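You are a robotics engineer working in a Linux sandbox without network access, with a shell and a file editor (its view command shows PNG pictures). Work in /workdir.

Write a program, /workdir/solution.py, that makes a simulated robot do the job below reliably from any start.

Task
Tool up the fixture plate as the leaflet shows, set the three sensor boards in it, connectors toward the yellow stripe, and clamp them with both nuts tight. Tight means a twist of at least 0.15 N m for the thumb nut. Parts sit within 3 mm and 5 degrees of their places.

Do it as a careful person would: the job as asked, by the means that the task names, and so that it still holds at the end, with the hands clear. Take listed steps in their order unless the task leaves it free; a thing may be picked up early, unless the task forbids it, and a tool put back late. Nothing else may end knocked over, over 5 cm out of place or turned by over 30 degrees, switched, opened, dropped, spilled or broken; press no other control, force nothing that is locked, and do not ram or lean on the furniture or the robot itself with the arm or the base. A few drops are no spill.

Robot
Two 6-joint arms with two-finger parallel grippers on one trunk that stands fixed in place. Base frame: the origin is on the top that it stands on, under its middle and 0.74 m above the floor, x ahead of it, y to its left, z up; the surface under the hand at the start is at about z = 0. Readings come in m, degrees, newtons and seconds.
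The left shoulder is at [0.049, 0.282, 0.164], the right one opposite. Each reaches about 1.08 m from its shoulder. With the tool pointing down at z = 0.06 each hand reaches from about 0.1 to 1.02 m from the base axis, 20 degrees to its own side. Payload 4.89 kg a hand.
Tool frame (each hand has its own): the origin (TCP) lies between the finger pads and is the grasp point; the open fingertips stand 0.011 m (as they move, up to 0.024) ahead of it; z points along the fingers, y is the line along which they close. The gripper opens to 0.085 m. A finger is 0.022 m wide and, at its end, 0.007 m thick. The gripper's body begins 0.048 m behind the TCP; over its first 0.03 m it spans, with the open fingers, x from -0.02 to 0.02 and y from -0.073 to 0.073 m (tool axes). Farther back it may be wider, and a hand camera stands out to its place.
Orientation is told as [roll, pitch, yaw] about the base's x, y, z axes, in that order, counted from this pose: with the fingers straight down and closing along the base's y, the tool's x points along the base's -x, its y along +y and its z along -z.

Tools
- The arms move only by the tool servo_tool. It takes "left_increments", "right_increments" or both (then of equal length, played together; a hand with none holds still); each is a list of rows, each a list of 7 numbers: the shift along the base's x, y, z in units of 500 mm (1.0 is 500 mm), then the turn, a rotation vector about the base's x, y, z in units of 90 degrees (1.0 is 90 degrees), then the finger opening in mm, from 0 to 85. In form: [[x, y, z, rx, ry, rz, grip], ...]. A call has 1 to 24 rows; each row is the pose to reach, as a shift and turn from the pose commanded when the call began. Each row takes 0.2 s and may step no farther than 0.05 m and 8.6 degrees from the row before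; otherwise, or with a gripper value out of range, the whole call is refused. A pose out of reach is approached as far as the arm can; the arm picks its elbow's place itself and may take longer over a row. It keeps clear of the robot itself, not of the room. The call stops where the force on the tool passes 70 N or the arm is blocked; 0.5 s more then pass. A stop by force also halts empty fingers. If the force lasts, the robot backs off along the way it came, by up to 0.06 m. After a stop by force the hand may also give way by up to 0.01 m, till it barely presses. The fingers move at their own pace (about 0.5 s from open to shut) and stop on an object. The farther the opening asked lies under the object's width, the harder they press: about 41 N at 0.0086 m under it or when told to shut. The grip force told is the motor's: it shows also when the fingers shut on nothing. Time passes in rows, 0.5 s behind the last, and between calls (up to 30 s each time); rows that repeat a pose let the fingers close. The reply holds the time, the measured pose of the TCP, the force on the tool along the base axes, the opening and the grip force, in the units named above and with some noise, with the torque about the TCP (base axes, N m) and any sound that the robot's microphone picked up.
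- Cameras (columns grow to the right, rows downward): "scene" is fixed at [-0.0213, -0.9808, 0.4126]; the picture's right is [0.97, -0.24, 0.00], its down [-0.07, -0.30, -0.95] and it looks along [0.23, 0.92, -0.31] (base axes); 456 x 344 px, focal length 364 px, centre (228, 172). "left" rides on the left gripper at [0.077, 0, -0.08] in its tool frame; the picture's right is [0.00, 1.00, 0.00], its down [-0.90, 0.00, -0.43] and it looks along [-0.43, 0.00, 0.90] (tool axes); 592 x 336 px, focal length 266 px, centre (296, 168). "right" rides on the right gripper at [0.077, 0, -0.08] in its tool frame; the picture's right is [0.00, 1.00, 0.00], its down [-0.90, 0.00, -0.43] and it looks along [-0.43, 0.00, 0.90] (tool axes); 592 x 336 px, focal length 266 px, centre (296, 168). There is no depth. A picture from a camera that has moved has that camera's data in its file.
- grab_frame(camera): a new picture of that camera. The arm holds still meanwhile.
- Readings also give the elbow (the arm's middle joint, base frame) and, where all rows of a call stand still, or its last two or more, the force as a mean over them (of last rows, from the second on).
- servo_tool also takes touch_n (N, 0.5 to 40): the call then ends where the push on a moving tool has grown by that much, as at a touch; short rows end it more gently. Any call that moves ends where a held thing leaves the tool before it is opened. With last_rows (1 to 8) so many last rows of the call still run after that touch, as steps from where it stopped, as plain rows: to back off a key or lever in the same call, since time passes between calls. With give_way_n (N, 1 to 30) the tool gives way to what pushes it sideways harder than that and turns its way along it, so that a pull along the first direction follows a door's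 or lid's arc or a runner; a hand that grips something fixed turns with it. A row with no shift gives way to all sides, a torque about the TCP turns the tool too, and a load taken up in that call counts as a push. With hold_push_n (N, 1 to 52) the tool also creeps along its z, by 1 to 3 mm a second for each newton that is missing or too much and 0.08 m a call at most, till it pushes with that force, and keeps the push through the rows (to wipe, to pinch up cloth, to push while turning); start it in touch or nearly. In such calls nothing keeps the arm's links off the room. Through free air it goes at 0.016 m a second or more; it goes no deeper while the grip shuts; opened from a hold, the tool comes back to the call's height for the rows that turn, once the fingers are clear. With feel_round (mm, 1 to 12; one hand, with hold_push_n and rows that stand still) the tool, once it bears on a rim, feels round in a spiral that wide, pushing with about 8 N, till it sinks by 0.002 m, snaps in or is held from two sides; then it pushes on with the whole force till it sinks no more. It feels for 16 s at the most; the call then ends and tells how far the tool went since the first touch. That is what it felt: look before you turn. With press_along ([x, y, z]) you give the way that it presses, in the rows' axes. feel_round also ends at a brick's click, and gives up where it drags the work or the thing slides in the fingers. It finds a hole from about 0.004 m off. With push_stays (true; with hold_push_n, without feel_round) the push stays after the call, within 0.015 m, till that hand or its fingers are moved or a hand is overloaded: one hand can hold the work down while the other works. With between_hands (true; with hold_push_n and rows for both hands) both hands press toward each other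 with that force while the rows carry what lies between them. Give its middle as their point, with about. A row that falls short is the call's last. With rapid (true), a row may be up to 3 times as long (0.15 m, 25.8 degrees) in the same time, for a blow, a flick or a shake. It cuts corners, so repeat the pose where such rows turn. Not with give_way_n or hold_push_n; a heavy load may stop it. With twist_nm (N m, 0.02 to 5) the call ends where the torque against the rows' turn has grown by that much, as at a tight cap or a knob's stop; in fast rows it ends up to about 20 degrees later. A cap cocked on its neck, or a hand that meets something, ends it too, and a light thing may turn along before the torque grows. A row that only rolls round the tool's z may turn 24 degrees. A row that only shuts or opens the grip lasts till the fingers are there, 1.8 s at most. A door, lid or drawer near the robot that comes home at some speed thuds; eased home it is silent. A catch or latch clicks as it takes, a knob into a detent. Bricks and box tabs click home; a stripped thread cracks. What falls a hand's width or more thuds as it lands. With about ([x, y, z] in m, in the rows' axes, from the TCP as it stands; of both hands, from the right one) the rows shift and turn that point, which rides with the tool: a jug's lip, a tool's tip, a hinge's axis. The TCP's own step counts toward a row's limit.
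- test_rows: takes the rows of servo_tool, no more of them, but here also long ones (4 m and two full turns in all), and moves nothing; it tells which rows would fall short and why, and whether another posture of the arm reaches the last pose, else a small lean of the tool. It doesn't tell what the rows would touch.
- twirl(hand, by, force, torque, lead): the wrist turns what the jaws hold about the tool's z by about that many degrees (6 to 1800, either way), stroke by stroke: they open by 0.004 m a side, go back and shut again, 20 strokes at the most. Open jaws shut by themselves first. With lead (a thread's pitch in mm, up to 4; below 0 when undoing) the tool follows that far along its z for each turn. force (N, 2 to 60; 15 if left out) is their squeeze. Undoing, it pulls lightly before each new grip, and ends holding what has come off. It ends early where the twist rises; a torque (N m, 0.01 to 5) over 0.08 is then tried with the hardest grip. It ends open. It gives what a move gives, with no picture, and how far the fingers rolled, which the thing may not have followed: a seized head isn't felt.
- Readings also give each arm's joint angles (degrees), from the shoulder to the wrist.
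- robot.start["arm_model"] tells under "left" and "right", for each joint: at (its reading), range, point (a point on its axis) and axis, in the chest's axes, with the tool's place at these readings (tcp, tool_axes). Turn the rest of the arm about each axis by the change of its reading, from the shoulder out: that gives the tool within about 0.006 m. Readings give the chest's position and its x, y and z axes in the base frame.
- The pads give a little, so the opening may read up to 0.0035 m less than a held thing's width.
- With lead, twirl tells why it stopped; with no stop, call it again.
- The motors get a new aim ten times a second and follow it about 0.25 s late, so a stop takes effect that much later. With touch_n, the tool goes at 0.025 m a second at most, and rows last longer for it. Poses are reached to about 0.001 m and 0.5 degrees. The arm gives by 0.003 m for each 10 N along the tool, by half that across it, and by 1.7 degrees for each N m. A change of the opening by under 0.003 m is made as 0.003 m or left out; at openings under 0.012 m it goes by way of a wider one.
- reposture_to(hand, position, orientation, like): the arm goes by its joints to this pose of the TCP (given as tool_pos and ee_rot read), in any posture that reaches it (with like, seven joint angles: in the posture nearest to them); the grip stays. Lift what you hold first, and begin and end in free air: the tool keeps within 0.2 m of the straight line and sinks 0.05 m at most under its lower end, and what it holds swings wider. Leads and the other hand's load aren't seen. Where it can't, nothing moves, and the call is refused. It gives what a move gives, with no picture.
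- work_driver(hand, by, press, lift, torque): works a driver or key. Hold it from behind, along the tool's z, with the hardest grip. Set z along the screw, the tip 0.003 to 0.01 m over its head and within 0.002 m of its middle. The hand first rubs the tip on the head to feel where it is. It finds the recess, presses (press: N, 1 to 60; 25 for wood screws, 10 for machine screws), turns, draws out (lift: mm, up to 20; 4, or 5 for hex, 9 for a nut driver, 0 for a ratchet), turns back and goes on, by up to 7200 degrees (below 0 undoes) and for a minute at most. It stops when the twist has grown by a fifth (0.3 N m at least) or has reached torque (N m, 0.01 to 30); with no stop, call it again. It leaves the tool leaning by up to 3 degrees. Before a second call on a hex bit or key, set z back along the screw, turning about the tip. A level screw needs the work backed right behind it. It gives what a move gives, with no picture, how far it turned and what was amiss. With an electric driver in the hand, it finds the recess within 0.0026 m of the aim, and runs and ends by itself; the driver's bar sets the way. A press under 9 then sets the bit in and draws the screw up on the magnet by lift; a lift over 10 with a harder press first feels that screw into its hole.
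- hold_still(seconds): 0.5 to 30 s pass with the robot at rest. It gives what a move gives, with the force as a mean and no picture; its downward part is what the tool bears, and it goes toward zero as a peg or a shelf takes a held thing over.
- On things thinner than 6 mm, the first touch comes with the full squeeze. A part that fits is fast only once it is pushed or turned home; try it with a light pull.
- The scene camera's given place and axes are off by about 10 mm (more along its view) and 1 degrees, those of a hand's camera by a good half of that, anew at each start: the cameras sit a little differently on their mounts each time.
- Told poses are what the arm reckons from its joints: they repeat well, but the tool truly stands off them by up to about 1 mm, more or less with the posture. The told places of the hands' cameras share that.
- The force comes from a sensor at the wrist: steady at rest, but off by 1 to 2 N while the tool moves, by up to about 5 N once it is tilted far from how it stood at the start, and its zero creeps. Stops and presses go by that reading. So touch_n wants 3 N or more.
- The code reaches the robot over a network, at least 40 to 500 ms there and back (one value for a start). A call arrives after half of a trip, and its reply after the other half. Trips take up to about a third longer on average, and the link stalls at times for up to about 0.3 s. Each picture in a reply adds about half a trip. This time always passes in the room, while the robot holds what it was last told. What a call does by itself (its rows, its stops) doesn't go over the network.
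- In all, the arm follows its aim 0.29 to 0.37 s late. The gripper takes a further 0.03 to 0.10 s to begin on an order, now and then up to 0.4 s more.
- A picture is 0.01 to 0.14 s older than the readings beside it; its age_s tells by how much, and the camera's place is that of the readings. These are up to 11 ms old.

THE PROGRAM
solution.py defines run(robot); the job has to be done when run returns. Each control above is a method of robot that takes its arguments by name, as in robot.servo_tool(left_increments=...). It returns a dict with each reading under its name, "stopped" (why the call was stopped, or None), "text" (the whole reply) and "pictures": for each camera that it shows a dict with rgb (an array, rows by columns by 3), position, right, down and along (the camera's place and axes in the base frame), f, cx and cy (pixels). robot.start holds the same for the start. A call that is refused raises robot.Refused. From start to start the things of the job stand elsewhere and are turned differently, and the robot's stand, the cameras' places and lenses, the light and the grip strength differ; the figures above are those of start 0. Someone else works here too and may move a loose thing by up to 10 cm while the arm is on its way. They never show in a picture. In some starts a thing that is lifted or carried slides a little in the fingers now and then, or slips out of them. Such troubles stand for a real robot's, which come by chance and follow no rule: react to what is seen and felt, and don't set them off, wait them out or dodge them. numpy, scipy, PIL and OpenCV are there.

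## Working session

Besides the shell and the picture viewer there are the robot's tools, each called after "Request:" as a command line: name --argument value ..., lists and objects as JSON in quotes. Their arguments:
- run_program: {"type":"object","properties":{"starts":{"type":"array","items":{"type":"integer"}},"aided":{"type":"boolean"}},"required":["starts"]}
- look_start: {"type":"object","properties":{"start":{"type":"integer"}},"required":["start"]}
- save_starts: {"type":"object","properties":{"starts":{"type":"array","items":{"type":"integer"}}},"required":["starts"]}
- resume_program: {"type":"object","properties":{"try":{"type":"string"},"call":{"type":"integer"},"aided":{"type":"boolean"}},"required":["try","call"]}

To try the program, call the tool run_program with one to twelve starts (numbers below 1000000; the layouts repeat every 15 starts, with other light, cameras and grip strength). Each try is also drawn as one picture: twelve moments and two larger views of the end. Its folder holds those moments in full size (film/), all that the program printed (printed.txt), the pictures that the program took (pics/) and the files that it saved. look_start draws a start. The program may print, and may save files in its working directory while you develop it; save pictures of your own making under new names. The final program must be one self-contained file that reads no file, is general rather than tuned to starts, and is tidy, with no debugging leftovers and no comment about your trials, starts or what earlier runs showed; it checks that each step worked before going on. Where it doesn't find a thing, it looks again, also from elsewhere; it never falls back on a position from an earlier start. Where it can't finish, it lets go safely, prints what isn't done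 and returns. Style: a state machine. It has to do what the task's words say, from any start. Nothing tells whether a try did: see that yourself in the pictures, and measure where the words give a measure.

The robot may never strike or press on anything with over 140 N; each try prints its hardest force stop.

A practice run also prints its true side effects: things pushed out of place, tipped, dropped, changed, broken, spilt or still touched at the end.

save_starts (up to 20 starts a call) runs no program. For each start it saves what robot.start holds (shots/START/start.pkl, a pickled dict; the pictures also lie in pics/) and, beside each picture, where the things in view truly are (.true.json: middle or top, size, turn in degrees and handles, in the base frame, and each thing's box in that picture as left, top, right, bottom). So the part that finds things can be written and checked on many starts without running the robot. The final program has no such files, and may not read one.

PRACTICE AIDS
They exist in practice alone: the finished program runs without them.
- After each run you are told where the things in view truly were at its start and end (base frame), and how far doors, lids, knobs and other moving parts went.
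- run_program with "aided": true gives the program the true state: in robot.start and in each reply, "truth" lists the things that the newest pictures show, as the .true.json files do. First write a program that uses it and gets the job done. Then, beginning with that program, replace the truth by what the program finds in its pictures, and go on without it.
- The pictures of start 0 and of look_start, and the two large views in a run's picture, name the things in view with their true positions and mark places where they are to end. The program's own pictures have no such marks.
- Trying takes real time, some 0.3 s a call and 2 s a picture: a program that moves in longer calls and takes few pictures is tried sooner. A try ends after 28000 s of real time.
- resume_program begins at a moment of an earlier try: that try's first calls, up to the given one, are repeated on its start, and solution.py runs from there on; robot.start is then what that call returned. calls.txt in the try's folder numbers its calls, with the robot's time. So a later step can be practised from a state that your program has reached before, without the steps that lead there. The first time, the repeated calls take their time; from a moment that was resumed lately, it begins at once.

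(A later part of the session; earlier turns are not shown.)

```bash
cd /workdir; cat src/a_head.py src/b_kin.py src/c_shapes.py
```

```text
"""Tools up the fixture plate as the leaflet shows and clamps three sensor boards in it.

Lengths are in metres and angles in degrees unless a name says otherwise. A pose is a
4 x 4 matrix. Parts have their origin in the middle of their underside.
"""
import functools
import itertools
import math

import cv2
import numpy as np
from scipy.spatial.transform import Rotation

MM = 0.001
UP = np.array([0.0, 0.0, 1.0])


# --------------------------------------------------------------------------------------
# Poses
# --------------------------------------------------------------------------------------

def pose(position=(0.0, 0.0, 0.0), rotation=None):
    result = np.eye(4)
    result[:3, 3] = position
    if rotation is not None:
        result[:3, :3] = rotation
    return result


def turn(axis, degrees):
    """A turn about 'x', 'y' or 'z' as a pose."""
    i, j = {"x": (1, 2), "y": (2, 0), "z": (0, 1)}[axis]
    c, s = math.cos(math.radians(degrees)), math.sin(math.radians(degrees))
    result = np.eye(4)
    result[i, i], result[i, j], result[j, i], result[j, j] = c, -s, s, c
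    return result


def flat(x, y, z=0.0, yaw=0.0):
    return pose((x, y, z)) @ turn("z", yaw)


def raised(frame, height):
    return pose((0.0, 0.0, height)) @ frame


def inverse(frame):
    return pose(-frame[:3, :3].T @ frame[:3, 3], frame[:3, :3].T)


def apply(frame, points):
    return np.asarray(points) @ frame[:3, :3].T + frame[:3, 3]


def nudged(frame, step):
    """The pose shifted by step[:3] and turned about its origin by step[3:] (radians)."""
    return pose(frame[:3, 3] + step[:3], cv2.Rodrigues(np.asarray(step[3:], float))[0] @ frame[:3, :3])


def difference(frame, start):
    """The step that nudges start onto frame."""
    spin = Rotation.from_matrix(frame[:3, :3] @ start[:3, :3].T).as_rotvec()
    return np.concatenate([frame[:3, 3] - start[:3, 3], spin])


def distance(a, b):
    return float(np.linalg.norm(a[:3, 3] - b[:3, 3]))


def angle_between(a, b):
    return math.degrees(np.linalg.norm(difference(a, b)[3:]))


def yaw_of(frame):
    return math.degrees(math.atan2(frame[1, 0] - frame[0, 1], frame[0, 0] + frame[1, 1]))


def tilt_of(frame):
    return math.degrees(math.acos(np.clip(frame[2, 2], -1.0, 1.0)))


def wrap(degrees, period=360.0):
    return (degrees + period / 2) % period - period / 2


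def unit(vectors):
    vectors = np.asarray(vectors, float)
    return vectors / np.maximum(np.linalg.norm(vectors, axis=-1, keepdims=True), 1e-12)


def spread(shift, lean, spin=None):
    """Standard deviations of a pose: shift (one or three values), lean and spin (degrees)."""
    angles = np.radians([lean, lean, lean if spin is None else spin])
    return np.concatenate([np.broadcast_to(shift, 3), angles])


DOWN = turn("y", 180.0)


def hand_pose(position, yaw=0.0, pitch=0.0, roll=0.0):
    """The tool pointing down; a positive pitch swings its camera up and over it."""
    return pose(position) @ turn("z", yaw) @ turn("y", pitch) @ turn("x", roll) @ DOWN


# --------------------------------------------------------------------------------------
# The arms: joints and bulk
# --------------------------------------------------------------------------------------

class Kinematics:
    """One arm with its elbow up. The left arm is worked out as the mirror of a right one."""

    def __init__(self, start, side):
        model = start["arm_model"][side]
        self.mirror = np.diag([1.0, -1.0 if side == "left" else 1.0, 1.0, 1.0])
        chest = np.array(start["chest position"])
        points = (np.array(model["point"]) + chest) @ self.mirror[:3, :3]
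        axes = np.array(model["axis"]) @ self.mirror[:3, :3]
        tcp = (np.array(model["tcp"]) + chest) @ self.mirror[:3, :3]
        across = axes[1]
        self.base = points[0]
        self.upper = np.linalg.norm(np.cross(points[3] - points[1], across))
        self.fore = np.linalg.norm(np.cross(points[4] - points[3], across))
        self.offset = abs((points[5] - points[0]) @ across)
        self.wrist = abs((points[6] - points[5]) @ axes[5])
        self.hand = abs((tcp - points[5]) @ axes[6])
        self.limits = np.delete(np.array(model["range"]), 2, axis=0)

    def joints(self, tool):
        """The six joint angles for a pose of the tool, or None where it is out of reach."""
        tool = self.mirror @ tool @ self.mirror
        x, z = tool[:3, 0], tool[:3, 2]
        centre = tool[:3, 3] - self.hand * z - self.base
        radius = math.hypot(centre[0], centre[1])
        if radius < self.offset + 0.012:
            return None
        swing = math.atan2(centre[1], centre[0]) - math.asin(self.offset / radius)
        ahead = np.array([math.cos(swing), math.sin(swing), 0.0])
        across = np.array([-ahead[1], ahead[0], 0.0])
        if abs(z @ across) > 0.95:
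            return None
        link = unit(np.cross(z, across))
        out, up = (centre - self.wrist * link) @ ahead, (centre - self.wrist * link)[2]
        bend = (out ** 2 + up ** 2 - self.upper ** 2 - self.fore ** 2) / (2 * self.upper * self.fore)
        if abs(bend) > 0.985:
            return None
        elbow = math.acos(bend)
        lift = math.atan2(out, up) - math.atan2(self.fore * math.sin(elbow), self.upper + self.fore * bend)
        nod = lift + elbow - math.atan2(-link[2], link @ ahead)
        roll = math.atan2(-x @ np.cross(z, link), -x @ link)
        angles = np.degrees([swing, lift, elbow, nod, math.pi / 2 - math.asin(z @ across), roll])
        inside = (angles > self.limits[:, 0] + 2.0) & (angles < self.limits[:, 1] - 2.0)
        return angles if inside.all() else None

    def frames(self, angles):
        """For rows of joint angles: the arm's own directions, its joints' places, the tool poses."""
        q = np.radians(np.atleast_2d(angles))
        sin, cos = (lambda a: np.sin(a)[:, None]), (lambda a: np.cos(a)[:, None])
        ahead = np.stack([np.cos(q[:, 0]), np.sin(q[:, 0]), 0 * q[:, 0]], axis=1)
        across = np.cross(UP, ahead)
        elbow = self.base + self.upper * (ahead * sin(q[:, 1]) + UP * cos(q[:, 1]))
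        wrist = elbow + self.fore * (ahead * sin(q[:, 1] + q[:, 2]) + UP * cos(q[:, 1] + q[:, 2]))
        nod = q[:, 1] + q[:, 2] - q[:, 3]
        link = ahead * cos(nod) - UP * sin(nod)
        z = -np.cross(link, across) * sin(q[:, 4]) + across * cos(q[:, 4])
        x = -link * cos(q[:, 5]) - np.cross(z, link) * sin(q[:, 5])
        centre = wrist + self.offset * across + self.wrist * link
        tools = np.tile(np.eye(4), (len(q), 1, 1))
        tools[:, :3] = np.stack([x, np.cross(z, x), z, centre + self.hand * z], axis=2)
        return across, link, elbow, wrist, centre, self.mirror @ tools @ self.mirror

    def tools(self, angles):
        return self.frames(angles)[-1]

    def balls(self, angles):
        """Balls that fill the links: centres (rows, balls, 3), radii, and each ball's link.

        Links: 0 foot, 1 shoulder, 2 upper arm, 3 forearm, 4 wrist, 5 flange, 6 gripper, 7 camera.
        """
        across, link, elbow, wrist, centre, tools = self.frames(angles)
        base = np.broadcast_to(self.base, across.shape)
        x, y, z, tcp = np.moveaxis(self.mirror[:3, :3] @ tools[:, :3], 2, 0)
        side = self.offset * across
        rods = [(0, base - 0.10 * UP, base + 0.02 * UP, 0.060, 5),
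                (1, base + 0.038 * across, base + 0.158 * across, 0.060, 5),
                (2, base + 0.138 * across, elbow + 0.138 * across, 0.050, 14),
                (3, elbow + 0.027 * across, elbow + 0.147 * across, 0.056, 4),
                (3, elbow + 0.007 * across, wrist + 0.007 * across, 0.040, 14),
                (4, wrist - 0.013 * across, wrist + side, 0.041, 6),
                (4, wrist + side - 0.01 * link, centre, 0.041, 5),
                (5, centre - 0.02 * z, centre + 0.10 * z, 0.041, 6),
                (6, tcp - 0.12 * z, tcp - 0.08 * z, 0.045, 2),
                (6, tcp - 0.06 * z - 0.045 * y, tcp - 0.06 * z + 0.045 * y, 0.028, 2),
                (6, tcp - 0.01 * z - 0.045 * y, tcp - 0.01 * z + 0.045 * y, 0.018, 2),
                (7, tcp - 0.095 * z + 0.07 * x, tcp, 0.030, 1)]
        centres = [a + (b - a) * t for _, a, b, _, n in rods for t in np.linspace(0, 1, n)]
        radii = np.array([rod[3] for rod in rods for _ in range(rod[4])])
        links = np.array([rod[0] for rod in rods for _ in range(rod[4])])
        return np.stack(centres, axis=1) @ self.mirror[:3, :3], radii, links


# --------------------------------------------------------------------------------------
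# Shapes of the plate, the parts and the hand
# --------------------------------------------------------------------------------------

PLATE_TOP = 0.042
PLATE_HALF = (0.089, 0.151)
SLOTS = (-0.082, 0.0, 0.082)
STUDS = (-0.137, 0.137)
STUD_HEIGHT = 0.041
DOWEL_HEIGHT = 0.010
DOWEL_ROW = 0.0515
LEDGE = 0.014
PEG = 0.010
BOARD_THICKNESS = 0.0016

# Colour mixes that rise on crossing an edge outward.
BRIGHTER = (0.30, 0.59, 0.11)
DARKER = (-0.30, -0.59, -0.11)
OFF_RED = (-0.8, 0.4, 0.4)
OFF_YELLOW = (-0.4, -0.4, 0.8)
OFF_GREY = (-1.0, 0.0, 1.0)
ANY = (0.0, 0.0, 0.0)


class Shape:
    """Solid boxes and upright cylinders, and the edges on them that a camera can measure.

    An edge point has a tangent, an outward direction, a colour cue and a role: a STEP is
    measured wherever it shows, a RIDGE is a thin bright line, an OUTLINE is measured only
    where the shape does not lie behind it.
    """

    STEP, RIDGE, OUTLINE = 0, 1, 2

    def __init__(self):
        self.boxes, self.cylinders, self.sides = [], [], []
        self.edges = np.zeros((0, 14))

    def _add(self, points, tangents, outward, cue, role, weight):
        columns = [np.broadcast_to(c, (len(points), 3)) for c in (points, tangents, outward, cue)]
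        extra = np.broadcast_to([role, weight], (len(points), 2))
        self.edges = np.vstack([self.edges, np.hstack(columns + [extra])])

    def line(self, a, b, outward, cue, role=STEP, pitch=0.003, weight=1.0):
        a, b = np.array(a, float), np.array(b, float)
        length = np.linalg.norm(b - a)
        count = max(1, round(length / pitch) - 1)
        points = a + (b - a) * ((np.arange(count) + 1) / (count + 1))[:, None]
        self._add(points, (b - a) / length, unit(outward), cue, role, weight)

    def rectangle(self, x0, x1, y0, y1, z, cue, role=STEP, pitch=0.003, weight=1.0):
        corners = [(x0, y0, z), (x1, y0, z), (x1, y1, z), (x0, y1, z)]
        for k, outward in enumerate([(0, -1, 0), (1, 0, 0), (0, 1, 0), (-1, 0, 0)]):
            self.line(corners[k], corners[(k + 1) % 4], outward, cue, role, pitch, weight)

    def circle(self, centre, radius, cue, role=STEP, count=12, weight=1.0, lean=0.0):
        angles = (np.arange(count) + 0.5) * 2 * math.pi / count
        radial = np.stack([np.cos(angles), np.sin(angles), 0 * angles], axis=1)
        self._add(np.array(centre) + radius * radial, np.cross(UP, radial), unit(radial + lean * UP), cue, role, weight)

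    def box(self, x0, x1, y0, y1, z0, z1, cue=None, pitch=0.003):
        low, high = np.array([x0, y0, z0]), np.array([x1, y1, z1])
        self.boxes.append((low, high))
        if cue is None:
            return
        for along in range(3):
            others = [axis for axis in range(3) if axis != along]
            for ends in itertools.product((0, 1), repeat=2):
                a, b, outward = low.copy(), high.copy(), np.zeros(3)
                for axis, end in zip(others, ends):
                    a[axis] = b[axis] = (low, high)[end][axis]
                    outward[axis] = 2 * end - 1
                self.line(a, b, outward, cue, self.OUTLINE, pitch)

    def cylinder(self, x, y, radius, z0, z1, cue=None):
        self.cylinders.append((np.array([x, y]), radius, z0, z1))
        if cue is not None:
            self.circle((x, y, z0), radius, cue, self.OUTLINE, 24, lean=-1.0)
            self.circle((x, y, z1), radius, cue, self.OUTLINE, 24, lean=1.0)
            self.sides.append((np.array([x, y]), radius, z0, z1, cue))

    def hides(self, eye, points):
        """Which points the shape hides from the eye; all in the shape's own axes."""
        rays = points - eye
        rays = np.where(np.abs(rays) < 1e-9, 1e-9, rays)
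        hidden = np.zeros(len(points), bool)
        for low, high in self.boxes:
            a, b = (low - eye) / rays, (high - eye) / rays
            enter, leave = np.minimum(a, b).max(axis=1), np.maximum(a, b).min(axis=1)
            hidden |= (enter < leave) & (enter < 1.0) & (leave > 0.0)
        for centre, radius, z0, z1 in self.cylinders:
            start, square = eye[:2] - centre, (rays[:, :2] ** 2).sum(axis=1)
            middle = -(rays[:, :2] @ start) / square
            rest = middle ** 2 - (start @ start - radius ** 2) / square
            half = np.sqrt(np.maximum(rest, 0.0))
            a, b = (z0 - eye[2]) / rays[:, 2], (z1 - eye[2]) / rays[:, 2]
            enter, leave = np.maximum(middle - half, np.minimum(a, b)), np.minimum(middle + half, np.maximum(a, b))
            hidden |= (rest > 0) & (enter < leave) & (enter < 1.0) & (leave > 0.0)
        return hidden

    def edges_from(self, eye):
        """The edge points in sight from the eye, and their outward directions across the sight line."""
        extra = Shape()
        for centre, radius, z0, z1, cue in self.sides:
            toward = eye[:2] - centre
            if np.linalg.norm(toward) > 2.5 * radius:
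                for sign in (-1, 1):
                    angle = math.atan2(toward[1], toward[0]) + sign * math.acos(radius / np.linalg.norm(toward))
                    radial = np.array([math.cos(angle), math.sin(angle), 0.0])
                    foot = np.append(centre, 0.0) + radius * radial
                    extra.line(foot + z0 * UP, foot + z1 * UP, radial, cue, self.OUTLINE, 0.002)
        edges = np.vstack([self.edges, extra.edges])
        points, sight = edges[:, :3], unit(edges[:, :3] - eye)
        outward = np.cross(edges[:, 3:6], sight)
        steep = np.linalg.norm(outward, axis=1) > 0.3
        outward = unit(outward) * np.sign((outward * edges[:, 6:9]).sum(axis=1))[:, None]
        outline = edges[:, 12] == self.OUTLINE
        probe = np.where(outline[:, None], points + 0.5 * MM * outward + 0.2 * sight, points - 0.5 * MM * sight)
        keep = steep & ~self.hides(eye, probe)
        return edges[keep], outward[keep]

    def contains(self, points, margin=0.0):
        inside = np.zeros(len(points), bool)
        for low, high in self.boxes:
            inside |= ((points > low - margin) & (points < high + margin)).all(axis=1)
        for centre, radius, z0, z1 in self.cylinders:
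            inside |= ((np.linalg.norm(points[:, :2] - centre, axis=1) < radius + margin)
                       & (points[:, 2] > z0 - margin) & (points[:, 2] < z1 + margin))
        return inside

    @functools.lru_cache(maxsize=64)
    def skin(self, pitch):
        """Points spread over the shape's surface, its corners included."""
        def steps(a, b):
            return np.linspace(a, b, max(2, math.ceil((b - a) / pitch) + 1))

        groups = []
        for low, high in self.boxes:
            grid = np.stack(np.meshgrid(*map(steps, low, high)), axis=-1).reshape(-1, 3)
            groups.append(grid[((grid == low) | (grid == high)).any(axis=1)])
        for centre, radius, z0, z1 in self.cylinders:
            for r, z in [(r, z) for r in steps(0.0, radius)[:-1] for z in (z0, z1)] + [(radius, z) for z in steps(z0, z1)]:
                angles = np.linspace(0, 2 * math.pi, max(1, math.ceil(2 * math.pi * r / min(pitch, radius / 2))), False)
                groups.append(np.column_stack([centre[0] + r * np.cos(angles), centre[1] + r * np.sin(angles), z + 0 * angles]))
        points = np.vstack(groups)
        return points[~self.contains(points, -1e-4)]


def plate_shape():
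    """The plate, with its origin in the middle of its top and x toward the yellow stripe."""
    shape, (hx, hy) = Shape(), PLATE_HALF
    shape.box(-hx, hx, -hy, hy, -PLATE_TOP, 0.0)
    shape.rectangle(-hx, hx, -hy, hy, 0.0, DARKER, pitch=0.006)
    shape.line((0.0696, -0.108, 0), (0.0696, 0.108, 0), (-1, 0, 0), OFF_YELLOW, pitch=0.006)
    for sign in (-1, 1):
        shape.line((0.0696, sign * 0.108, 0), (0.087, sign * 0.108, 0), (0, sign, 0), OFF_YELLOW)
    for y in SLOTS:
        shape.circle((0, y, 0), 0.0039, BRIGHTER)
        for x, dy in itertools.product((-DOWEL_ROW, DOWEL_ROW), (-0.018, 0.018)):
            shape.cylinder(x, y + dy, 0.003, 0.0, DOWEL_HEIGHT)
    for y in STUDS:
        shape.cylinder(0.0, y, 0.003, 0.0, STUD_HEIGHT)
    return shape


def pin_shape():
    shape = Shape()
    shape.cylinder(0, 0, 0.0036, 0.0, PEG)
    shape.cylinder(0, 0, 0.007, PEG, PEG + LEDGE, OFF_GREY)
    return shape


def block_shape():
    """The stop block, with its ledge toward +x."""
    shape = Shape()
    shape.box(-0.013, 0.013, -0.030, 0.030, 0.0, LEDGE, OFF_RED)
    shape.box(-0.013, 0.0045, -0.030, 0.030, 0.0, 0.021, OFF_RED)
    for y0, y1 in ((-0.030, -0.0275), (0.0275, 0.030)):
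        shape.box(-0.013, 0.013, y0, y1, 0.0, 0.021, OFF_RED)
    shape.edges = shape.edges[np.unique(shape.edges[:, :3].round(5), axis=0, return_index=True)[1]]
    for y in (-0.018, 0.018):
        shape.circle((-0.004, y, 0.021), 0.0032, BRIGHTER, weight=2.0)
    return shape


def sleeve_shape():
    shape = Shape()
    shape.cylinder(0, 0, 0.009, 0.0, 0.019, OFF_YELLOW)
    shape.circle((0, 0, 0.019), 0.0035, BRIGHTER)
    return shape


def nut_shape():
    shape = Shape()
    shape.cylinder(0, 0, 0.008, 0.0, 0.008)
    shape.cylinder(0, 0, 0.0126, 0.008, 0.020, ANY)
    shape.circle((0, 0, 0.020), 0.003, BRIGHTER, weight=2.0)
    return shape


def bar_shape():
    """The hold-down bar, along y, on its rubber pad."""
    shape = Shape()
    shape.box(-0.011, 0.011, -0.151, 0.151, 0.003, 0.015, BRIGHTER, pitch=0.005)
    shape.box(-0.008, 0.008, -0.115, 0.115, 0.0, 0.003)
    for y in STUDS:
        shape.circle((0, y, 0.015), 0.0035, BRIGHTER)
    return shape


def board_shape():
    """The sensor board, with its connector toward +x."""
    shape, top = Shape(), BOARD_THICKNESS
    shape.box(-0.040, 0.040, -0.025, 0.025, 0.0, top)
    shape.box(0.0195, 0.0305, -0.016, 0.016, top, 0.0126)
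    shape.cylinder(-0.022, -0.011, 0.004, top, 0.0096)
    shape.rectangle(-0.0395, 0.0395, -0.0245, 0.0245, top, BRIGHTER, Shape.RIDGE)
    shape.rectangle(0.0215, 0.0285, -0.014, 0.014, 0.0126, BRIGHTER)
    shape.rectangle(0.0195, 0.0305, -0.016, 0.016, 0.0126, DARKER)
    shape.circle((-0.022, -0.011, 0.0096), 0.004, DARKER)
    return shape


def fingertip(gap):
    """How far the fingertips stand ahead of the TCP at an opening."""
    return math.sqrt(0.05715 ** 2 - (gap / 2 - 0.005) ** 2) - 0.0325


def finger_shape(millimetres):
    """Both fingers and their links at an opening, in the tool's axes."""
    shape, half, tip = Shape(), millimetres * MM / 2, fingertip(millimetres * MM)
    for width, y0, y1, z0, z1 in ((0.011, 0.0, 0.0075, tip - 0.038, tip),
                                  (0.008, 0.005, 0.014, tip - 0.038, tip - 0.018),
                                  (0.0135, 0.004, 0.022, tip - 0.045, tip - 0.032),
                                  (0.0135, 0.004, 0.031, -0.050, tip - 0.040),
                                  (0.0195, 0.001, 0.014, -0.050, tip - 0.038)):
        shape.box(-width, width, half + y0, half + y1, z0, z1)
        shape.box(-width, width, -half - y1, -half - y0, z0, z1)
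    reach = 0.058 + 0.015 * millimetres / 85
    shape.box(-0.020, 0.020, -reach, reach, -0.085, -0.048)
    return shape


def palm_shape():
    """The gripper's housing and the camera on its bracket, in the tool's axes."""
    shape = Shape()
    shape.cylinder(0, 0, 0.042, -0.150, -0.078)
    shape.box(0.030, 0.095, -0.024, 0.024, -0.125, -0.072)
    return shape


PALM = palm_shape()
PLATE = plate_shape()
SHAPES = {"pin": pin_shape(), "block": block_shape(), "board": board_shape(),
          "sleeve": sleeve_shape(), "bar": bar_shape(), "nut": nut_shape()}
```

```bash
cd /workdir; cat src/d_view.py
```

```text
# --------------------------------------------------------------------------------------
# Pictures, and fitting shapes to them
# --------------------------------------------------------------------------------------

class View:
    """A hand camera's picture with the pose and the opening that the hand had."""

    TABLE_TONE = np.float32([0.75, 1.0, 1.23])

    def __init__(self, picture, arm, tool, gap, robot_bulk=None):
        self.rgb = np.asarray(picture["rgb"])
        self.smooth = cv2.GaussianBlur(self.rgb.astype(np.float32), (0, 0), 0.6)
        self.focal, self.centre = picture["f"], np.array([picture["cx"], picture["cy"]]) - 0.5
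        self.arm, self.tool, self.robot_bulk = arm, tool, robot_bulk
        self.fingers = finger_shape(round(gap / MM))
        some = self.smooth[::4, ::4].reshape(-1, 3)
        bluish = some[(some[:, 2] > 1.12 * some[:, 0]) & (some[:, 2] > 50)]
        if len(bluish) > 0.15 * len(some):
            arm.table_colour = np.median(bluish, axis=0)
        self.balance = self.TABLE_TONE / arm.table_colour

    def colours(self):
        """Masks of the colours of the table and of the parts, judged against the table's tone."""
        red, green, blue = np.moveaxis(self.smooth * self.balance + 0.02, 2, 0)
        table = ((blue > 1.30 * red) & (green > 0.42) & (blue > 1.06 * green)
                 & (np.abs(green ** 2 / (red * blue) - 1.08) < 0.2))
        masks = {"table": table,
                 "red": (red > 1.55 * green) & (red > 1.5 * blue) & (red > 0.2),
                 "yellow": (red > 1.7 * blue) & (green > 1.45 * blue) & (red > 0.95 * green) & (red < 1.5 * green) & (red > 0.45),
                 "green": (green > 1.15 * red) & (green > 1.12 * blue) & (green > 0.2)}
        plain = ~(table | masks["red"] | masks["yellow"] | masks["green"])
        masks["pale"], masks["dark"] = plain & (green > 0.85), plain & (green <= 0.85)
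        return {name: mask & self.open for name, mask in masks.items()}

    def open(self):
        """The mask of the pixels that neither the fingers nor the arms cover."""
        mask = np.ones(self.rgb.shape[:2], np.uint8)
        for low, high in self.fingers.boxes[:-1]:
            corners = self.project(apply(self.tool, list(itertools.product(*zip(low, high)))))[0]
            cv2.fillConvexPoly(mask, cv2.convexHull(corners.round().astype(np.int32)), 0)
        if self.robot_bulk is not None:
            centres, radii = self.robot_bulk
            for pixel, depth, radius in zip(*self.project(centres), radii):
                if depth > 1.5 * radius and np.abs(pixel).max() < 1000:
                    cv2.circle(mask, pixel.round().astype(int).tolist(), round(1.15 * radius * self.focal / depth), 0, -1)
        return mask.astype(bool)

    @property
    def camera(self):
        return self.tool @ self.arm.mount

    def slopes(self):
        return [cv2.Sobel(self.smooth, cv2.CV_32F, 1 - k, k, ksize=3) / 8 for k in (0, 1)]

    def crests(self):
        return cv2.morphologyEx(self.smooth @ np.float32(BRIGHTER), cv2.MORPH_TOPHAT, np.ones((5, 5))) / 2

    def project(self, points):
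        """Pixels and depths of points."""
        local = apply(inverse(self.camera), points)
        depth = np.maximum(local[..., 2], 1e-4)
        return local[..., :2] / depth[..., None] * self.focal + self.centre, depth

    def on_level(self, pixels, height):
        """Where the sight lines through pixels meet a level plane."""
        camera, pixels = self.camera, np.asarray(pixels, float)
        rays = np.concatenate([(pixels - self.centre) / self.focal, np.ones(pixels.shape[:-1] + (1,))], axis=-1)
        rays = rays @ camera[:3, :3].T
        return camera[:3, 3] + rays * ((height - camera[2, 3]) / np.minimum(rays[..., 2], -1e-3))[..., None]

    def onto_grid(self, image, origin, cell, size, height):
        """The image laid onto a level grid whose rows run along x and whose columns run along y."""
        lens = np.array([[self.focal, 0, self.centre[0]], [0, self.focal, self.centre[1]], [0, 0, 1]])
        plane = np.array([[0, cell, origin[0]], [cell, 0, origin[1]], [0, 0, height], [0, 0, 1]])
        homography = lens @ (inverse(self.camera) @ plane)[:3]
        grid = cv2.warpPerspective(image, homography, size[::-1], flags=cv2.INTER_LINEAR | cv2.WARP_INVERSE_MAP)
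        across, down, corner = homography[2].astype(np.float32)
        behind = across * np.arange(size[1], dtype=np.float32) < -(down * np.arange(size[0], dtype=np.float32) + corner)[:, None]
        grid[behind] = 0
        return grid

    def within(self, pixels, border=3.0):
        size = np.array(self.rgb.shape[1::-1])
        return ((pixels >= border) & (pixels <= size - 1 - border)).all(axis=-1)

    def shows(self, points, others=()):
        """Which points lie in the picture, behind neither a finger nor one of the other things."""
        seen = self.within(self.project(points)[0])
        for shape, frame in ((self.fingers, self.tool), *others):
            back = inverse(frame)
            seen &= ~shape.hides(apply(back, self.camera[:3, 3]), apply(back, points))
        return seen

    def sample(self, pixels, image=None):
        pixels = np.asarray(pixels, np.float32)
        return cv2.remap(self.smooth if image is None else image, pixels[..., 0], pixels[..., 1],
                         cv2.INTER_LINEAR if image is not None else cv2.INTER_CUBIC, borderMode=cv2.BORDER_REPLICATE)


def edge_response(slopes, cues):
    """How well colour slopes across an edge agree with its cue."""
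    cued, light = (slopes * cues).sum(axis=-1), np.abs(slopes @ BRIGHTER)
    by_hue = cued + np.clip(3 * cued, 0.0, light)
    unknown = light + 0.5 * np.abs(slopes @ OFF_GREY)
    return np.select([~cues.any(axis=-1), np.abs(cues.sum(axis=-1)) < 0.1], [unknown, by_hue], cued)


def edges_in_view(view, shape, frame, others=()):
    """A shape's edge points that a picture shows, their pixels and their outward normals."""
    eye = view.camera[:3, 3]
    edges, outward = shape.edges_from(apply(inverse(frame), eye))
    points, outward = apply(frame, edges[:, :3]), outward @ frame[:3, :3].T
    pixels, depth = view.project(points)
    margin, lift = outward * (depth * 2.5 / view.focal)[:, None], unit(eye - points) * MM
    seen = view.shows(points + margin + lift, others) & view.shows(points - margin + lift, others)
    return edges[seen], pixels[seen], unit(view.project(points[seen] + 1e-4 * outward[seen])[0] - pixels[seen])


def slide(view, shape, frame, reach, others=(), most=120):
    """Slides a shape over its level by up to reach pixels to where its edges fit best.

    Returns a score from 0 to 1 and the pose.
    """
    edges, pixels, normals = edges_in_view(view, shape, frame, others)
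    if len(edges) < 8:
        return 0.0, frame
    some = np.unique(np.linspace(0, len(edges) - 1, most).round().astype(int))
    edges, pixels, normals = edges[some], pixels[some].round().astype(int), normals[some].astype(np.float32)
    shifts = np.arange(-reach, reach + 1)
    rows = np.clip(pixels[:, 1, None, None] + shifts[:, None], 0, view.rgb.shape[0] - 1)
    columns = np.clip(pixels[:, 0, None, None] + shifts, 0, view.rgb.shape[1] - 1)
    slopes = sum(view.slopes[k][rows, columns] * normals[:, k, None, None, None] for k in (0, 1))
    response = edge_response(slopes, edges[:, None, None, 9:12].astype(np.float32))
    ridge = edges[:, 12] == Shape.RIDGE
    response[ridge] = view.crests[rows[ridge], columns[ridge]]
    scores = np.average(np.tanh(np.maximum(response, 0.0) / 15.0), axis=0, weights=edges[:, 13])
    row, column = np.unravel_index(scores.argmax(), scores.shape)
    middle, height = pixels.mean(axis=0), apply(frame, edges[:, :3])[:, 2].mean()
    shift = view.on_level(middle + (shifts[column], shifts[row]), height) - view.on_level(middle, height)
    return float(scores.max()), pose(shift) @ frame


class Matches:
    """A shape's edge points, each with the strongest fitting edge in a picture near it."""

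    STEP = 0.25

    def __init__(self, view, shape, frame, width, others=()):
        self.view = view
        self.edges, pixels, self.normals = edges_in_view(view, shape, frame, others)
        self.found, self.strength = pixels, np.zeros(len(pixels))
        if len(pixels):
            self._search(pixels, width)

    def _search(self, pixels, width):
        pad = 8
        offsets = np.arange(-round(width / self.STEP) - pad, round(width / self.STEP) + pad + 1) * self.STEP
        profile = self.view.sample(pixels[:, None] + self.normals[:, None] * offsets[None, :, None])
        slopes = (profile[:, pad + 2:2 - pad] - profile[:, pad - 2:-pad - 2]) / (4 * self.STEP)
        crests = (2 * profile[:, pad:-pad] - profile[:, 2 * pad - 1:-1] - profile[:, 1:1 - 2 * pad]) @ BRIGHTER / 4
        response = np.where(self.edges[:, 12:13] == Shape.RIDGE, crests,
                            edge_response(slopes, self.edges[:, None, 9:12]))
        offsets, middle = offsets[pad:-pad], response[:, 1:-1]
        peaks = np.where((middle >= response[:, :-2]) & (middle > response[:, 2:]), middle, 0.0)
        best = (peaks * (1 - 0.5 * (offsets[1:-1] / width) ** 2)).argmax(axis=1)
        rows = np.arange(len(best))
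        a, b, c = response[rows, best], response[rows, best + 1], response[rows, best + 2]
        offset = offsets[best + 1] + self.STEP * np.clip(0.5 * (a - c) / np.minimum(a - 2 * b + c, -1e-6), -1, 1)
        self.found, self.strength = pixels + self.normals * offset[:, None], np.maximum(peaks[rows, best], 0.0)

    def errors(self, frame):
        """Pixel errors of the edge points, and their derivatives by a nudge of the pose."""
        points, camera = apply(frame, self.edges[:, :3]), self.view.camera
        pixels, depth = self.view.project(points)
        plane = (pixels - self.view.centre) / self.view.focal
        slope = np.column_stack([self.normals, -(self.normals * plane).sum(axis=1)])
        slope = slope @ camera[:3, :3].T * (self.view.focal / depth)[:, None]
        errors = ((pixels - self.found) * self.normals).sum(axis=1)
        return errors, np.hstack([slope, np.cross(points - frame[:3, 3], slope)])

    def trust(self, errors, scale):
        return np.clip((self.strength - 2.0) / 5.0, 0.0, 1.0) / (1 + (errors / scale) ** 2) ** 2


class Fit:
    """A shape's pose refined on pictures.

    frame is the pose, information what the pictures tell about it, support the share of the
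    edge points in sight that found their edge and count the number that did.
    """

    PIXEL_NOISE = 0.6

    def __init__(self, shape, start, views, deviation, widths=(6, 4, 2.5, 2), others=(), expected=None):
        expected = start if expected is None else expected
        prior, frame = np.diag(1 / np.asarray(deviation) ** 2), start
        for width in widths:
            self.matches = [Matches(view, shape, frame, width, others) for view in views]
            weights = np.concatenate([m.edges[:, 13] for m in self.matches])
            for scale in (width, width / 2, width / 2.5):
                results = [m.errors(frame) for m in self.matches]
                errors, slopes = np.concatenate([r[0] for r in results]), np.vstack([r[1] for r in results])
                trust = np.concatenate([m.trust(r[0], scale) for m, r in zip(self.matches, results)])
                weighted = slopes.T * trust * weights / self.PIXEL_NOISE ** 2
                self.information = weighted @ slopes
                pull = weighted @ errors + prior @ difference(frame, expected)
                frame = nudged(frame, -np.linalg.solve(self.information + prior, pull))
        self.frame = frame
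        self.hits = np.concatenate([m.trust(m.errors(frame)[0], 1.5) for m in self.matches])
        self.edges = np.vstack([m.edges for m in self.matches])
        self.count = float(self.hits.sum())
        self.support = float(self.hits @ weights / max(weights.sum(), 1.0))
        self.deviation = np.sqrt(np.diag(np.linalg.inv(self.information + prior)))


def calibrate(arm, views, plate):
    """Finds how the camera sits on the hand from views of the plate; returns the plate's pose.

    Returns None if too few of the views show the plate.
    """
    nominal = arm.mount
    reading_noise = np.diag(spread(0.25 * MM, 0.07) ** 2)
    prior = np.concatenate([spread(6 * MM, 0.6), spread((0.1, 0.1, 0.4 * MM), 0.06, 30.0)])
    state = np.zeros(12)
    for reach in (26, 6):
        sightings = []
        for view in views:
            start = slide(view, PLATE, nudged(plate, state[6:]), reach)[1]
            fit = Fit(PLATE, start, [view], spread(10 * MM, 0.5, 3.0), (8, 6, 4, 3, 2))
            if fit.support > 0.65 and fit.count > 60:
                noise = np.linalg.inv(fit.information + np.eye(6)) + reading_noise
                sightings.append((view, inverse(view.camera) @ fit.frame, np.linalg.cholesky(np.linalg.inv(noise)).T))
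        if len(sightings) < 4:
            arm.mount = nominal
            return None

        def errors(x):
            mount, place = nudged(nominal, x[:6]), nudged(plate, x[6:])
            return np.concatenate([w @ difference(v.tool @ mount @ seen, place) for v, seen, w in sightings] + [x / prior])

        weights = np.ones(6 * len(sightings) + 12)
        for _ in range(6):
            now = errors(state)
            slopes = np.column_stack([(errors(state + 1e-6 * e) - now) / 1e-6 for e in np.eye(12)])
            state = state - np.linalg.lstsq(slopes * weights[:, None], now * weights, rcond=None)[0]
            misfits = np.linalg.norm(errors(state)[:-12].reshape(-1, 6), axis=1)
            weights[:-12] = np.repeat(1 / np.maximum(1.0, misfits / 5), 6)
        arm.mount = nudged(nominal, state[:6])
    return nudged(plate, state[6:])
```

```bash
cd /workdir; cat src/e_arm.py src/f_terrain.py src/g_route.py; cat dev/x6.py dev/build.sh dev/env.py
```

```text
# --------------------------------------------------------------------------------------
# Moving a hand
# --------------------------------------------------------------------------------------

def straight(start, target, stride, twist=7.5):
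    """Poses from start (left out) to target, at most stride and twist apart."""
    step = difference(target, start)
    count = max(1, math.ceil(np.linalg.norm(step[:3]) / stride), math.ceil(angle_between(target, start) / twist))
    return [nudged(start, step * (k + 1) / count) for k in range(count)]


class Arm:
    """One arm: its latest readings, and the pose that it was last told to hold (its aim)."""

    ROWS = 20

    def __init__(self, robot, side):
        self.robot, self.side = robot, side
        self.sign = 1.0 if side == "left" else -1.0
        self.kinematics = Kinematics(robot.start, side)
        self.note(robot.start)
        self.opening = min(self.gap, 0.085)
        picture = robot.start["pictures"][side]
        axes = Rotation.from_matrix(np.column_stack([picture[k] for k in ("right", "down", "along")]))
        self.mount = inverse(self.tool) @ pose(picture["position"], axes.as_matrix())
        self.table_colour = np.median(np.reshape(picture["rgb"], (-1, 3)), axis=0).astype(np.float32) + 1.0
        self.other = None

    def note(self, reply):
        """Takes the readings from a reply; the aim is then taken to be the measured pose."""
        def reading(name):
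            return np.array(reply[f"{self.side}_{name}"], float)

        lean = Rotation.from_euler("xyz", reading("ee_rot"), degrees=True).as_matrix()
        self.tool = pose(reading("tool_pos"), lean) @ DOWN
        self.angles = np.delete(reading("joint angles"), 2)
        self.force, self.torque = reading("ft_force"), reading("ft_torque")
        self.gap, self.squeeze = float(reading("finger_gap")), float(reading("grasp_force"))
        self.stopped = reply.get("stopped") or next((key for key in reply if "out of reach" in key), None)
        self.aim, self.doubt = self.tool, 1.0
        return reply

    def rows(self, targets):
        steps = np.array([difference(target, self.aim) for target in targets])
        for before, step in zip(steps, steps[1:]):
            other_way = step[3:] - 2 * math.pi * unit(step[3:])
            if np.linalg.norm(other_way - before[3:]) < np.linalg.norm(step[3:] - before[3:]):
                step[3:] = other_way
        steps *= [2.0] * 3 + [2 / math.pi] * 3
        return {f"{self.side}_increments": [step.tolist() + [self.opening / MM] for step in steps]}

    def reaches(self, targets):
        """Whether the robot says that it can pass through the poses."""
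        some = np.unique(np.linspace(0, len(targets) - 1, 24).round().astype(int))
        try:
            reply = self.robot.test_rows(**self.rows([targets[k] for k in some]))
        except self.robot.Refused:
            return False
        return not any("fall short" in key for key in reply)

    def follow(self, targets, **options):
        """Goes through poses that lie a row apart; returns False if a call was stopped."""
        for first in range(0, len(targets), self.ROWS):
            batch, start, doubt = targets[first:first + self.ROWS], self.aim, self.doubt
            self.note(self.robot.servo_tool(**self.rows(batch), **options))
            if self.stopped and "touch_n" in options:
                way = difference(batch[-1], start)
                share = difference(self.tool, start)[:3] @ way[:3] / max(way[:3] @ way[:3], 1e-12)
                self.aim = nudged(start, share * way)
            elif not self.stopped and "hold_push_n" not in options:
                free = not options and distance(batch[-1], start) > 5 * MM
                gain = doubt / (doubt + 1.0) if free else 0.0
                self.aim = nudged(batch[-1], gain * difference(self.tool, batch[-1]))
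                self.doubt = doubt * (1.0 - gain) + 0.01
            if self.stopped:
                return False
        return True

    def move(self, target, stride=0.03, **options):
        return self.follow(straight(self.aim, target, stride), **options)

    def grip(self, opening):
        self.opening = float(np.clip(opening, 0.0, 0.085))
        return self.follow([self.aim])

    def bulk(self):
        centres, radii, links = self.kinematics.balls(self.angles)
        return centres[0], radii, links

    def look(self):
        picture = self.robot.grab_frame(camera=self.side)["pictures"][self.side]
        centres, radii, links = self.bulk()
        far_centres, far_radii, _ = self.other.bulk()
        bulk = np.vstack([centres[links < 4], far_centres]), np.concatenate([radii[links < 4], far_radii])
        return View(picture, self, self.tool, self.gap, bulk)

    def viewing(self, point, reach, yaw, pitch, row=0.12):
        """The tool pose that has a point at that reach from the camera, above the picture's middle."""
        tool = hand_pose((0, 0, 0), yaw, pitch)
        return pose(np.asarray(point) - apply(tool @ self.mount, reach * unit([0.0, -row, 1.0]))) @ tool


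# --------------------------------------------------------------------------------------
# What stands on the table
# --------------------------------------------------------------------------------------

CELL, GRID_ORIGIN, GRID_SIZE = 0.002, np.array([-0.2, -1.0]), (600, 1000)


def cells_of(points):
    index = np.rint((points[..., :2] - GRID_ORIGIN) / CELL).astype(int)
    return np.clip(index[..., 0], 0, GRID_SIZE[0] - 1), np.clip(index[..., 1], 0, GRID_SIZE[1] - 1)


def disc(radius):
    steps = np.arange(-math.floor(radius), math.floor(radius) + 1)
    return (np.hypot(steps[:, None], steps) <= radius).astype(np.uint8)


class Terrain:
    """The space over the table; it counts as taken until the table has been seen through it."""

    LEVELS = np.array([3, 7, 11, 15, 19, 23, 28, 34, 43, 50, 60, 75, 90, 110, 130, 160, 190, 220, 250]) * MM
    TALLEST = 0.29

    def __init__(self):
        self.free = np.zeros((len(self.LEVELS),) + GRID_SIZE, bool)

    def carve(self, view, plate=None):
        table = cv2.erode(view.colours["table"].astype(np.uint8) * 255, disc(1.0))
        table_or_plate = table.copy()
        if plate is not None:
            outline = [(x * (PLATE_HALF[0] + 0.004), y * (PLATE_HALF[1] + 0.004), 0)
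                       for x, y in ((1, 1), (1, -1), (-1, -1), (-1, 1))]
            pixels, depth = view.project(apply(plate, outline))
            if depth.min() > 0.02:
                cv2.fillConvexPoly(table_or_plate, pixels.round().astype(np.int32), 255)
                table_or_plate[~view.open] = 0
        for free, level in zip(self.free, self.LEVELS):
            if level < view.camera[2, 3] - 0.03:
                mask = table_or_plate if level > PLATE_TOP else table
                free |= view.onto_grid(mask, GRID_ORIGIN, CELL, GRID_SIZE, level) > 160

    def heights(self):
        heights = np.full(GRID_SIZE, self.TALLEST, np.float32)
        for free, level in zip(self.free[::-1], np.append(0.0, self.LEVELS[1:])[::-1]):
            heights[free] = level
        return heights


class Relief:
    """A map of heights that points of the robot can be checked against."""

    def __init__(self, heights):
        self.heights, self.grown = heights, {}

    def clears(self, points, margin, above=None):
        """For rows of points: whether all keep the margin sideways, and that much above."""
        if margin not in self.grown:
            self.grown[margin] = cv2.dilate(self.heights, disc(margin / CELL))
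        return (points[..., 2] - self.grown[margin][cells_of(points)] >= (margin if above is None else above)).all(axis=-1)


# --------------------------------------------------------------------------------------
# Ways through free air
# --------------------------------------------------------------------------------------

MAST = np.array([(0.0, 0.0, z) for z in np.arange(0.0, 0.21, 0.04)] + [(-0.02, 0.0, 0.26), (-0.04, 0.0, 0.32)])
LEAST_ROOM, AMPLE_ROOM = 0.025, 0.07


def carried(tools, points):
    """Points in the tool's axes, taken to each of the tool poses."""
    tools = np.asarray(tools)
    return points @ tools[:, :3, :3].transpose(0, 2, 1) + tools[:, None, :3, 3]


def room_for(arm, tools, relief):
    """How far the arm stays from the robot's own bulk in the poses; 0 if it cannot take them."""
    angles = [arm.kinematics.joints(tool) for tool in tools]
    if any(q is None for q in angles):
        return 0.0
    centres, radii, links = arm.kinematics.balls(angles)

    def gap(own, places, sizes):
        apart = np.linalg.norm(centres[:, own, None] - places[..., None, :, :], axis=-1)
        return (apart - radii[own, None] - sizes).min()

    wrist = (links == 4) | (links == 5)
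    if not relief.clears(centres[:, wrist] - 0.03 * UP, 0.04, 0.02).all():
        return 0.0
    return min(gap(links >= 4, centres[:, links <= 2], radii[links <= 2]),
               gap(links == 7, centres[:, links == 3], radii[links == 3]) + 0.01,
               gap(links >= 2, *arm.other.bulk()[:2]) + 0.005,
               gap(links >= 3, MAST, 0.0),
               LEAST_ROOM + 0.004 * (158.0 - np.array(angles)[:, 2].max()))


def hand_clears(tools, opening, relief, margin, above=None, load=None):
    """For each pose: whether the hand, and the points of what it holds, keep clear of the relief."""
    fingers = finger_shape(round(opening / MM)).skin(0.004 if margin < 0.005 else 0.008)
    points = fingers if load is None else np.vstack([fingers, load])
    return (relief.clears(carried(tools, points), margin, above)
            & relief.clears(carried(tools, PALM.skin(0.012)), max(margin, 0.008)))


def sweep(arm, start, goal):
    """Poses along which the joints turn evenly while the height changes evenly, or None."""
    first, last = arm.kinematics.joints(start), arm.kinematics.joints(goal)
    if first is None or last is None:
        return None
    count = 2 + math.ceil(max(np.abs(last - first).max() / 4.0, distance(start, goal) / 0.015))
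    tools = arm.kinematics.tools(np.linspace(first, last, count))
    tools[:, 2, 3] = np.linspace(start[2, 3], goal[2, 3], count)
    tools[0], tools[-1] = start, goal
    return list(tools)


def routes(arm, start, goal, opening, relief, load=None):
    """Yields clear ways from start to goal, the lowest first, each with its room and as legs."""
    def clear(tools, margin):
        return hand_clears(tools, opening, relief, margin, load=load).all()

    def climb(tool, height):
        return straight(tool, raised(tool, max(0.0, height - tool[2, 3])), 0.015)

    home = hand_pose((0.36, 0.12 * arm.sign, 0.0))
    for by_home, height in itertools.product((False, True), np.arange(0.04, 0.42, 0.02)):
        if height < min(start[2, 3], goal[2, 3]) - 0.02 or (by_home and height < 0.14):
            continue
        up, down = climb(start, height), climb(goal, height)
        if by_home:
            middle = raised(home, height)
            choices = [[[start], sweep(arm, start, middle), sweep(arm, middle, goal)],
                       [up, sweep(arm, up[-1], middle), sweep(arm, middle, down[-1]), down[::-1] + [goal]]]
        else:
            choices = [[up, sweep(arm, up[-1], down[-1]), down[::-1] + [goal]]]
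        for legs in choices:
            if any(leg is None for leg in legs):
                continue
            tools = np.array([tool for leg in legs for tool in leg])
            near_ends = np.minimum(*[np.linalg.norm(tools[:, :3, 3] - end[:3, 3], axis=1) for end in (start, goal)]) < 0.03
            if clear(tools[~near_ends], 0.012) and clear(tools[near_ends], 0.002):
                room = room_for(arm, tools[::2], relief)
                if room >= LEAST_ROOM:
                    yield room, legs


def rows_along(start, legs, stride):
    """The legs thinned out to rows, with a pause at each corner."""
    rows = [start]
    for leg in legs:
        if distance(leg[-1], rows[-1]) < MM and angle_between(leg[-1], rows[-1]) < 1.0 and leg is not legs[-1]:
            continue
        if len(rows) > 1:
            rows.append(rows[-1])
        for tool, following in zip(leg, leg[1:] + [None]):
            if following is None or distance(following, rows[-1]) > stride or angle_between(following, rows[-1]) > 7.5:
                rows += straight(rows[-1], tool, stride)
    return rows[1:]


def travel(arm, goal, relief, load=None):
    """Takes the hand to a pose; returns False if there is no way or the move was stopped."""
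    for room, legs in itertools.islice(routes(arm, arm.aim, goal, max(arm.gap, arm.opening), relief, load), 8):
        rows = rows_along(arm.aim, legs, 0.045 if load is None else 0.03)
        if room >= AMPLE_ROOM or arm.reaches(rows):
            return arm.follow(rows + [goal])
    return False
np.set_printoptions(precision=2,suppress=True,linewidth=200)
import pickle,time
def fmt(T): return '(%.1f %.1f %.1f | yaw %.2f tilt %.2f)'%(*(T[:3,3]*1000),yaw_of(T),tilt_of(T))
def find_plate(views):
    best=None
    for view in views:
        mask=cv2.morphologyEx(view.colours["yellow"].astype(np.uint8),cv2.MORPH_CLOSE,disc(2))
        for contour in cv2.findContours(mask,cv2.RETR_EXTERNAL,cv2.CHAIN_APPROX_NONE)[0]:
            if len(contour)<100: continue
            middle,sides,angle=cv2.minAreaRect(view.on_level(contour[:,0],PLATE_TOP)[:,:2].astype(np.float32)*1000)
            if not (195<max(sides)<240 and 10<min(sides)<30): continue
            for yaw in (angle+(90 if sides[0]>sides[1] else 0)+k for k in (0,180)):
                start=flat(middle[0]*MM,middle[1]*MM,PLATE_TOP,yaw)@flat(-0.0785,0)
                fit=Fit(PLATE,slide(view,PLATE,start,6)[1],[view],spread(10*MM,0.5,3.0),(8,6,4,3,2))
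                if fit.support>0.6 and (best is None or fit.count>best.count): best=fit
    return None if best is None else flat(*best.frame[:2,3],PLATE_TOP,yaw_of(best.frame))
def station(arm,x,y,z,yaw,pitch): return arm.viewing((x,y*arm.sign,z),0.0,yaw*arm.sign,pitch)
def run(robot):
    L,R=Arm(robot,'left'),Arm(robot,'right'); L.other,R.other=R,L
    blind=Relief(Terrain().heights()); views=[]
    for a in (L,R):
        print(travel(a,station(a,0.20,0.80,0.48,60,25),blind),end=' '); views.append(a.look())
    for a,st in ((L,[(0.52,0.58,0.5,0,25),(0.66,0.28,0.5,0,25),(0.50,0.28,0.48,0,25),(0.50,0.0,0.5,0,25),(0.22,-0.1,0.44,0,40),(0.28,0.28,0.48,0,25),(0.33,0.60,0.48,0,25)]),
                 (R,[(0.52,0.58,0.5,0,25),(0.66,0.28,0.5,0,25),(0.50,0.28,0.48,0,25),(0.28,0.0,0.46,0,25),(0.22,-0.1,0.44,0,40),(0.28,0.28,0.48,0,25),(0.33,0.60,0.48,0,25)])):
        for s in st: print(travel(a,station(a,*s),blind),end=' '); views.append(a.look())
        print(travel(a,station(a,0.20,0.80,0.48,60,25),blind))
    P=find_plate(views); print('plate',fmt(P)); T=Terrain()
    for v in views: T.carve(v,P)
    H=T.heights()
    for a in (L,R): cv2.circle(H,tuple(int(c) for c in cells_of(a.kinematics.base*[1,-a.sign,1]))[::-1],100,0,-1)
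    rel=Relief(H); PP={}
    for a in (L,R):
        vs=[]
        for dist,yaw,pitch in ((0.30,0,20),(0.24,0,-5),(0.26,-80,0),(0.26,-150,15),(0.26,-80,25),(0.26,70,10)):
            ok=travel(a,a.viewing(P[:3,3],dist,yaw*a.sign,pitch),rel); print(ok,end=' ')
            if ok: vs.append(a.look())
        PP[a.side]=calibrate(a,vs,P); print(a.side,fmt(PP[a.side]),a.mount[:3,3]*1000,travel(a,station(a,0.20,0.80,0.48,60,25),rel))
    pickle.dump(({'left':L.mount,'right':R.mount},PP),open('cal.pkl','wb'))
#!/bin/bash
# usage: build.sh [tail.py]   (default: src/z_main.py + recorder); build.sh final
cd /workdir
if [ "$1" = final ]; then cat src/[a-z]_*.py > solution.py
elif [ -n "$1" ]; then cat src/[a-y]_*.py $1 dev/rec.py > solution.py
else cat src/[a-z]_*.py dev/hooks.py dev/rec.py > solution.py; fi
python3 -m py_compile solution.py && wc -l solution.py
import pickle, sys, glob, json, time
sys.path.insert(0,'/workdir/dev')
from show import sheet
for _f in sorted(glob.glob('/workdir/src/[a-y]_*.py')): exec(compile(open(_f).read(),_f,'exec'))
np.set_printoptions(precision=4,suppress=True,linewidth=200)
NOMINAL=pose((0.077,0,-0.08),Rotation.from_euler('xyz',[-25.5,0,90],degrees=True).as_matrix())
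class FakeArm:
    def __init__(s,side): s.side=side; s.mount=NOMINAL.copy()
def reading(a,s): return pose(a[s+'_tool_pos'],Rotation.from_euler('xyz',a[s+'_ee_rot'],degrees=True).as_matrix())@DOWN
def load(path):
    arms={s:FakeArm(s) for s in('left','right')}; out=[]
    for t,r in pickle.load(open(path,'rb')):
        s=r['side']; v=View(list(r['pictures'].values())[0],arms[s],reading(r['arm'],s),r['arm'][s+'_finger_gap']); v.tag=t; v.truth=r.get('truth'); out.append(v)
    return arms,out
def draw(view,shape,frame,scale=5,size=None,others=(),width=2.5):
    m=Matches(view,shape,frame,width,others); px=view.project(apply(frame,m.edges[:,:3]))[0]
    allp=view.project(apply(frame,shape.skin(1)))[0]
    c=(allp.min(0)+allp.max(0))/2; h=(allp.max(0)-allp.min(0))/2+8 if size is None else np.array(size)/2
    o=c-h; W=(2*h*scale).astype(int)
    im=cv2.warpAffine(view.rgb,np.array([[scale,0,-o[0]*scale],[0,scale,-o[1]*scale]],float),tuple(W),flags=cv2.INTER_CUBIC)
    for p,f,s in zip(px,m.found,m.strength):
        cv2.circle(im,tuple(((p-o)*scale).round().astype(int)),1,(0,255,0),-1)
        if s>3: cv2.circle(im,tuple(((f-o)*scale).round().astype(int)),1,(255,0,255),-1)
    return im
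def fmt(T): return '(%.1f %.1f %.1f | yaw %.2f tilt %.2f)'%(*(T[:3,3]*1000),yaw_of(T),tilt_of(T))
def loadlog(run,mounts=None):
    path=sorted(glob.glob(f'/workdir/runs/{run}*/log.pkl'))[0] if not str(run).endswith('.pkl') else run
    log=pickle.load(open(path,'rb')); arms={s:FakeArm(s) for s in('left','right')}; V=[]; last=log[0][2]
    if mounts:
        for s in arms: arms[s].mount=mounts[s]
    for i,(n,kw,r) in enumerate(log):
        if 'left_tool_pos' in r: last=r
        if n=='grab_frame' and kw['camera'] in arms:
            s=kw['camera']; v=View(r['pictures'][s],arms[s],reading(last,s),last[s+'_finger_gap']); v.call=i; v.truth=r.get('truth'); v.reply=last; V.append(v)
    return log,arms,V
M0=pickle.load(open('/workdir/data/mount0.pkl','rb'))
```

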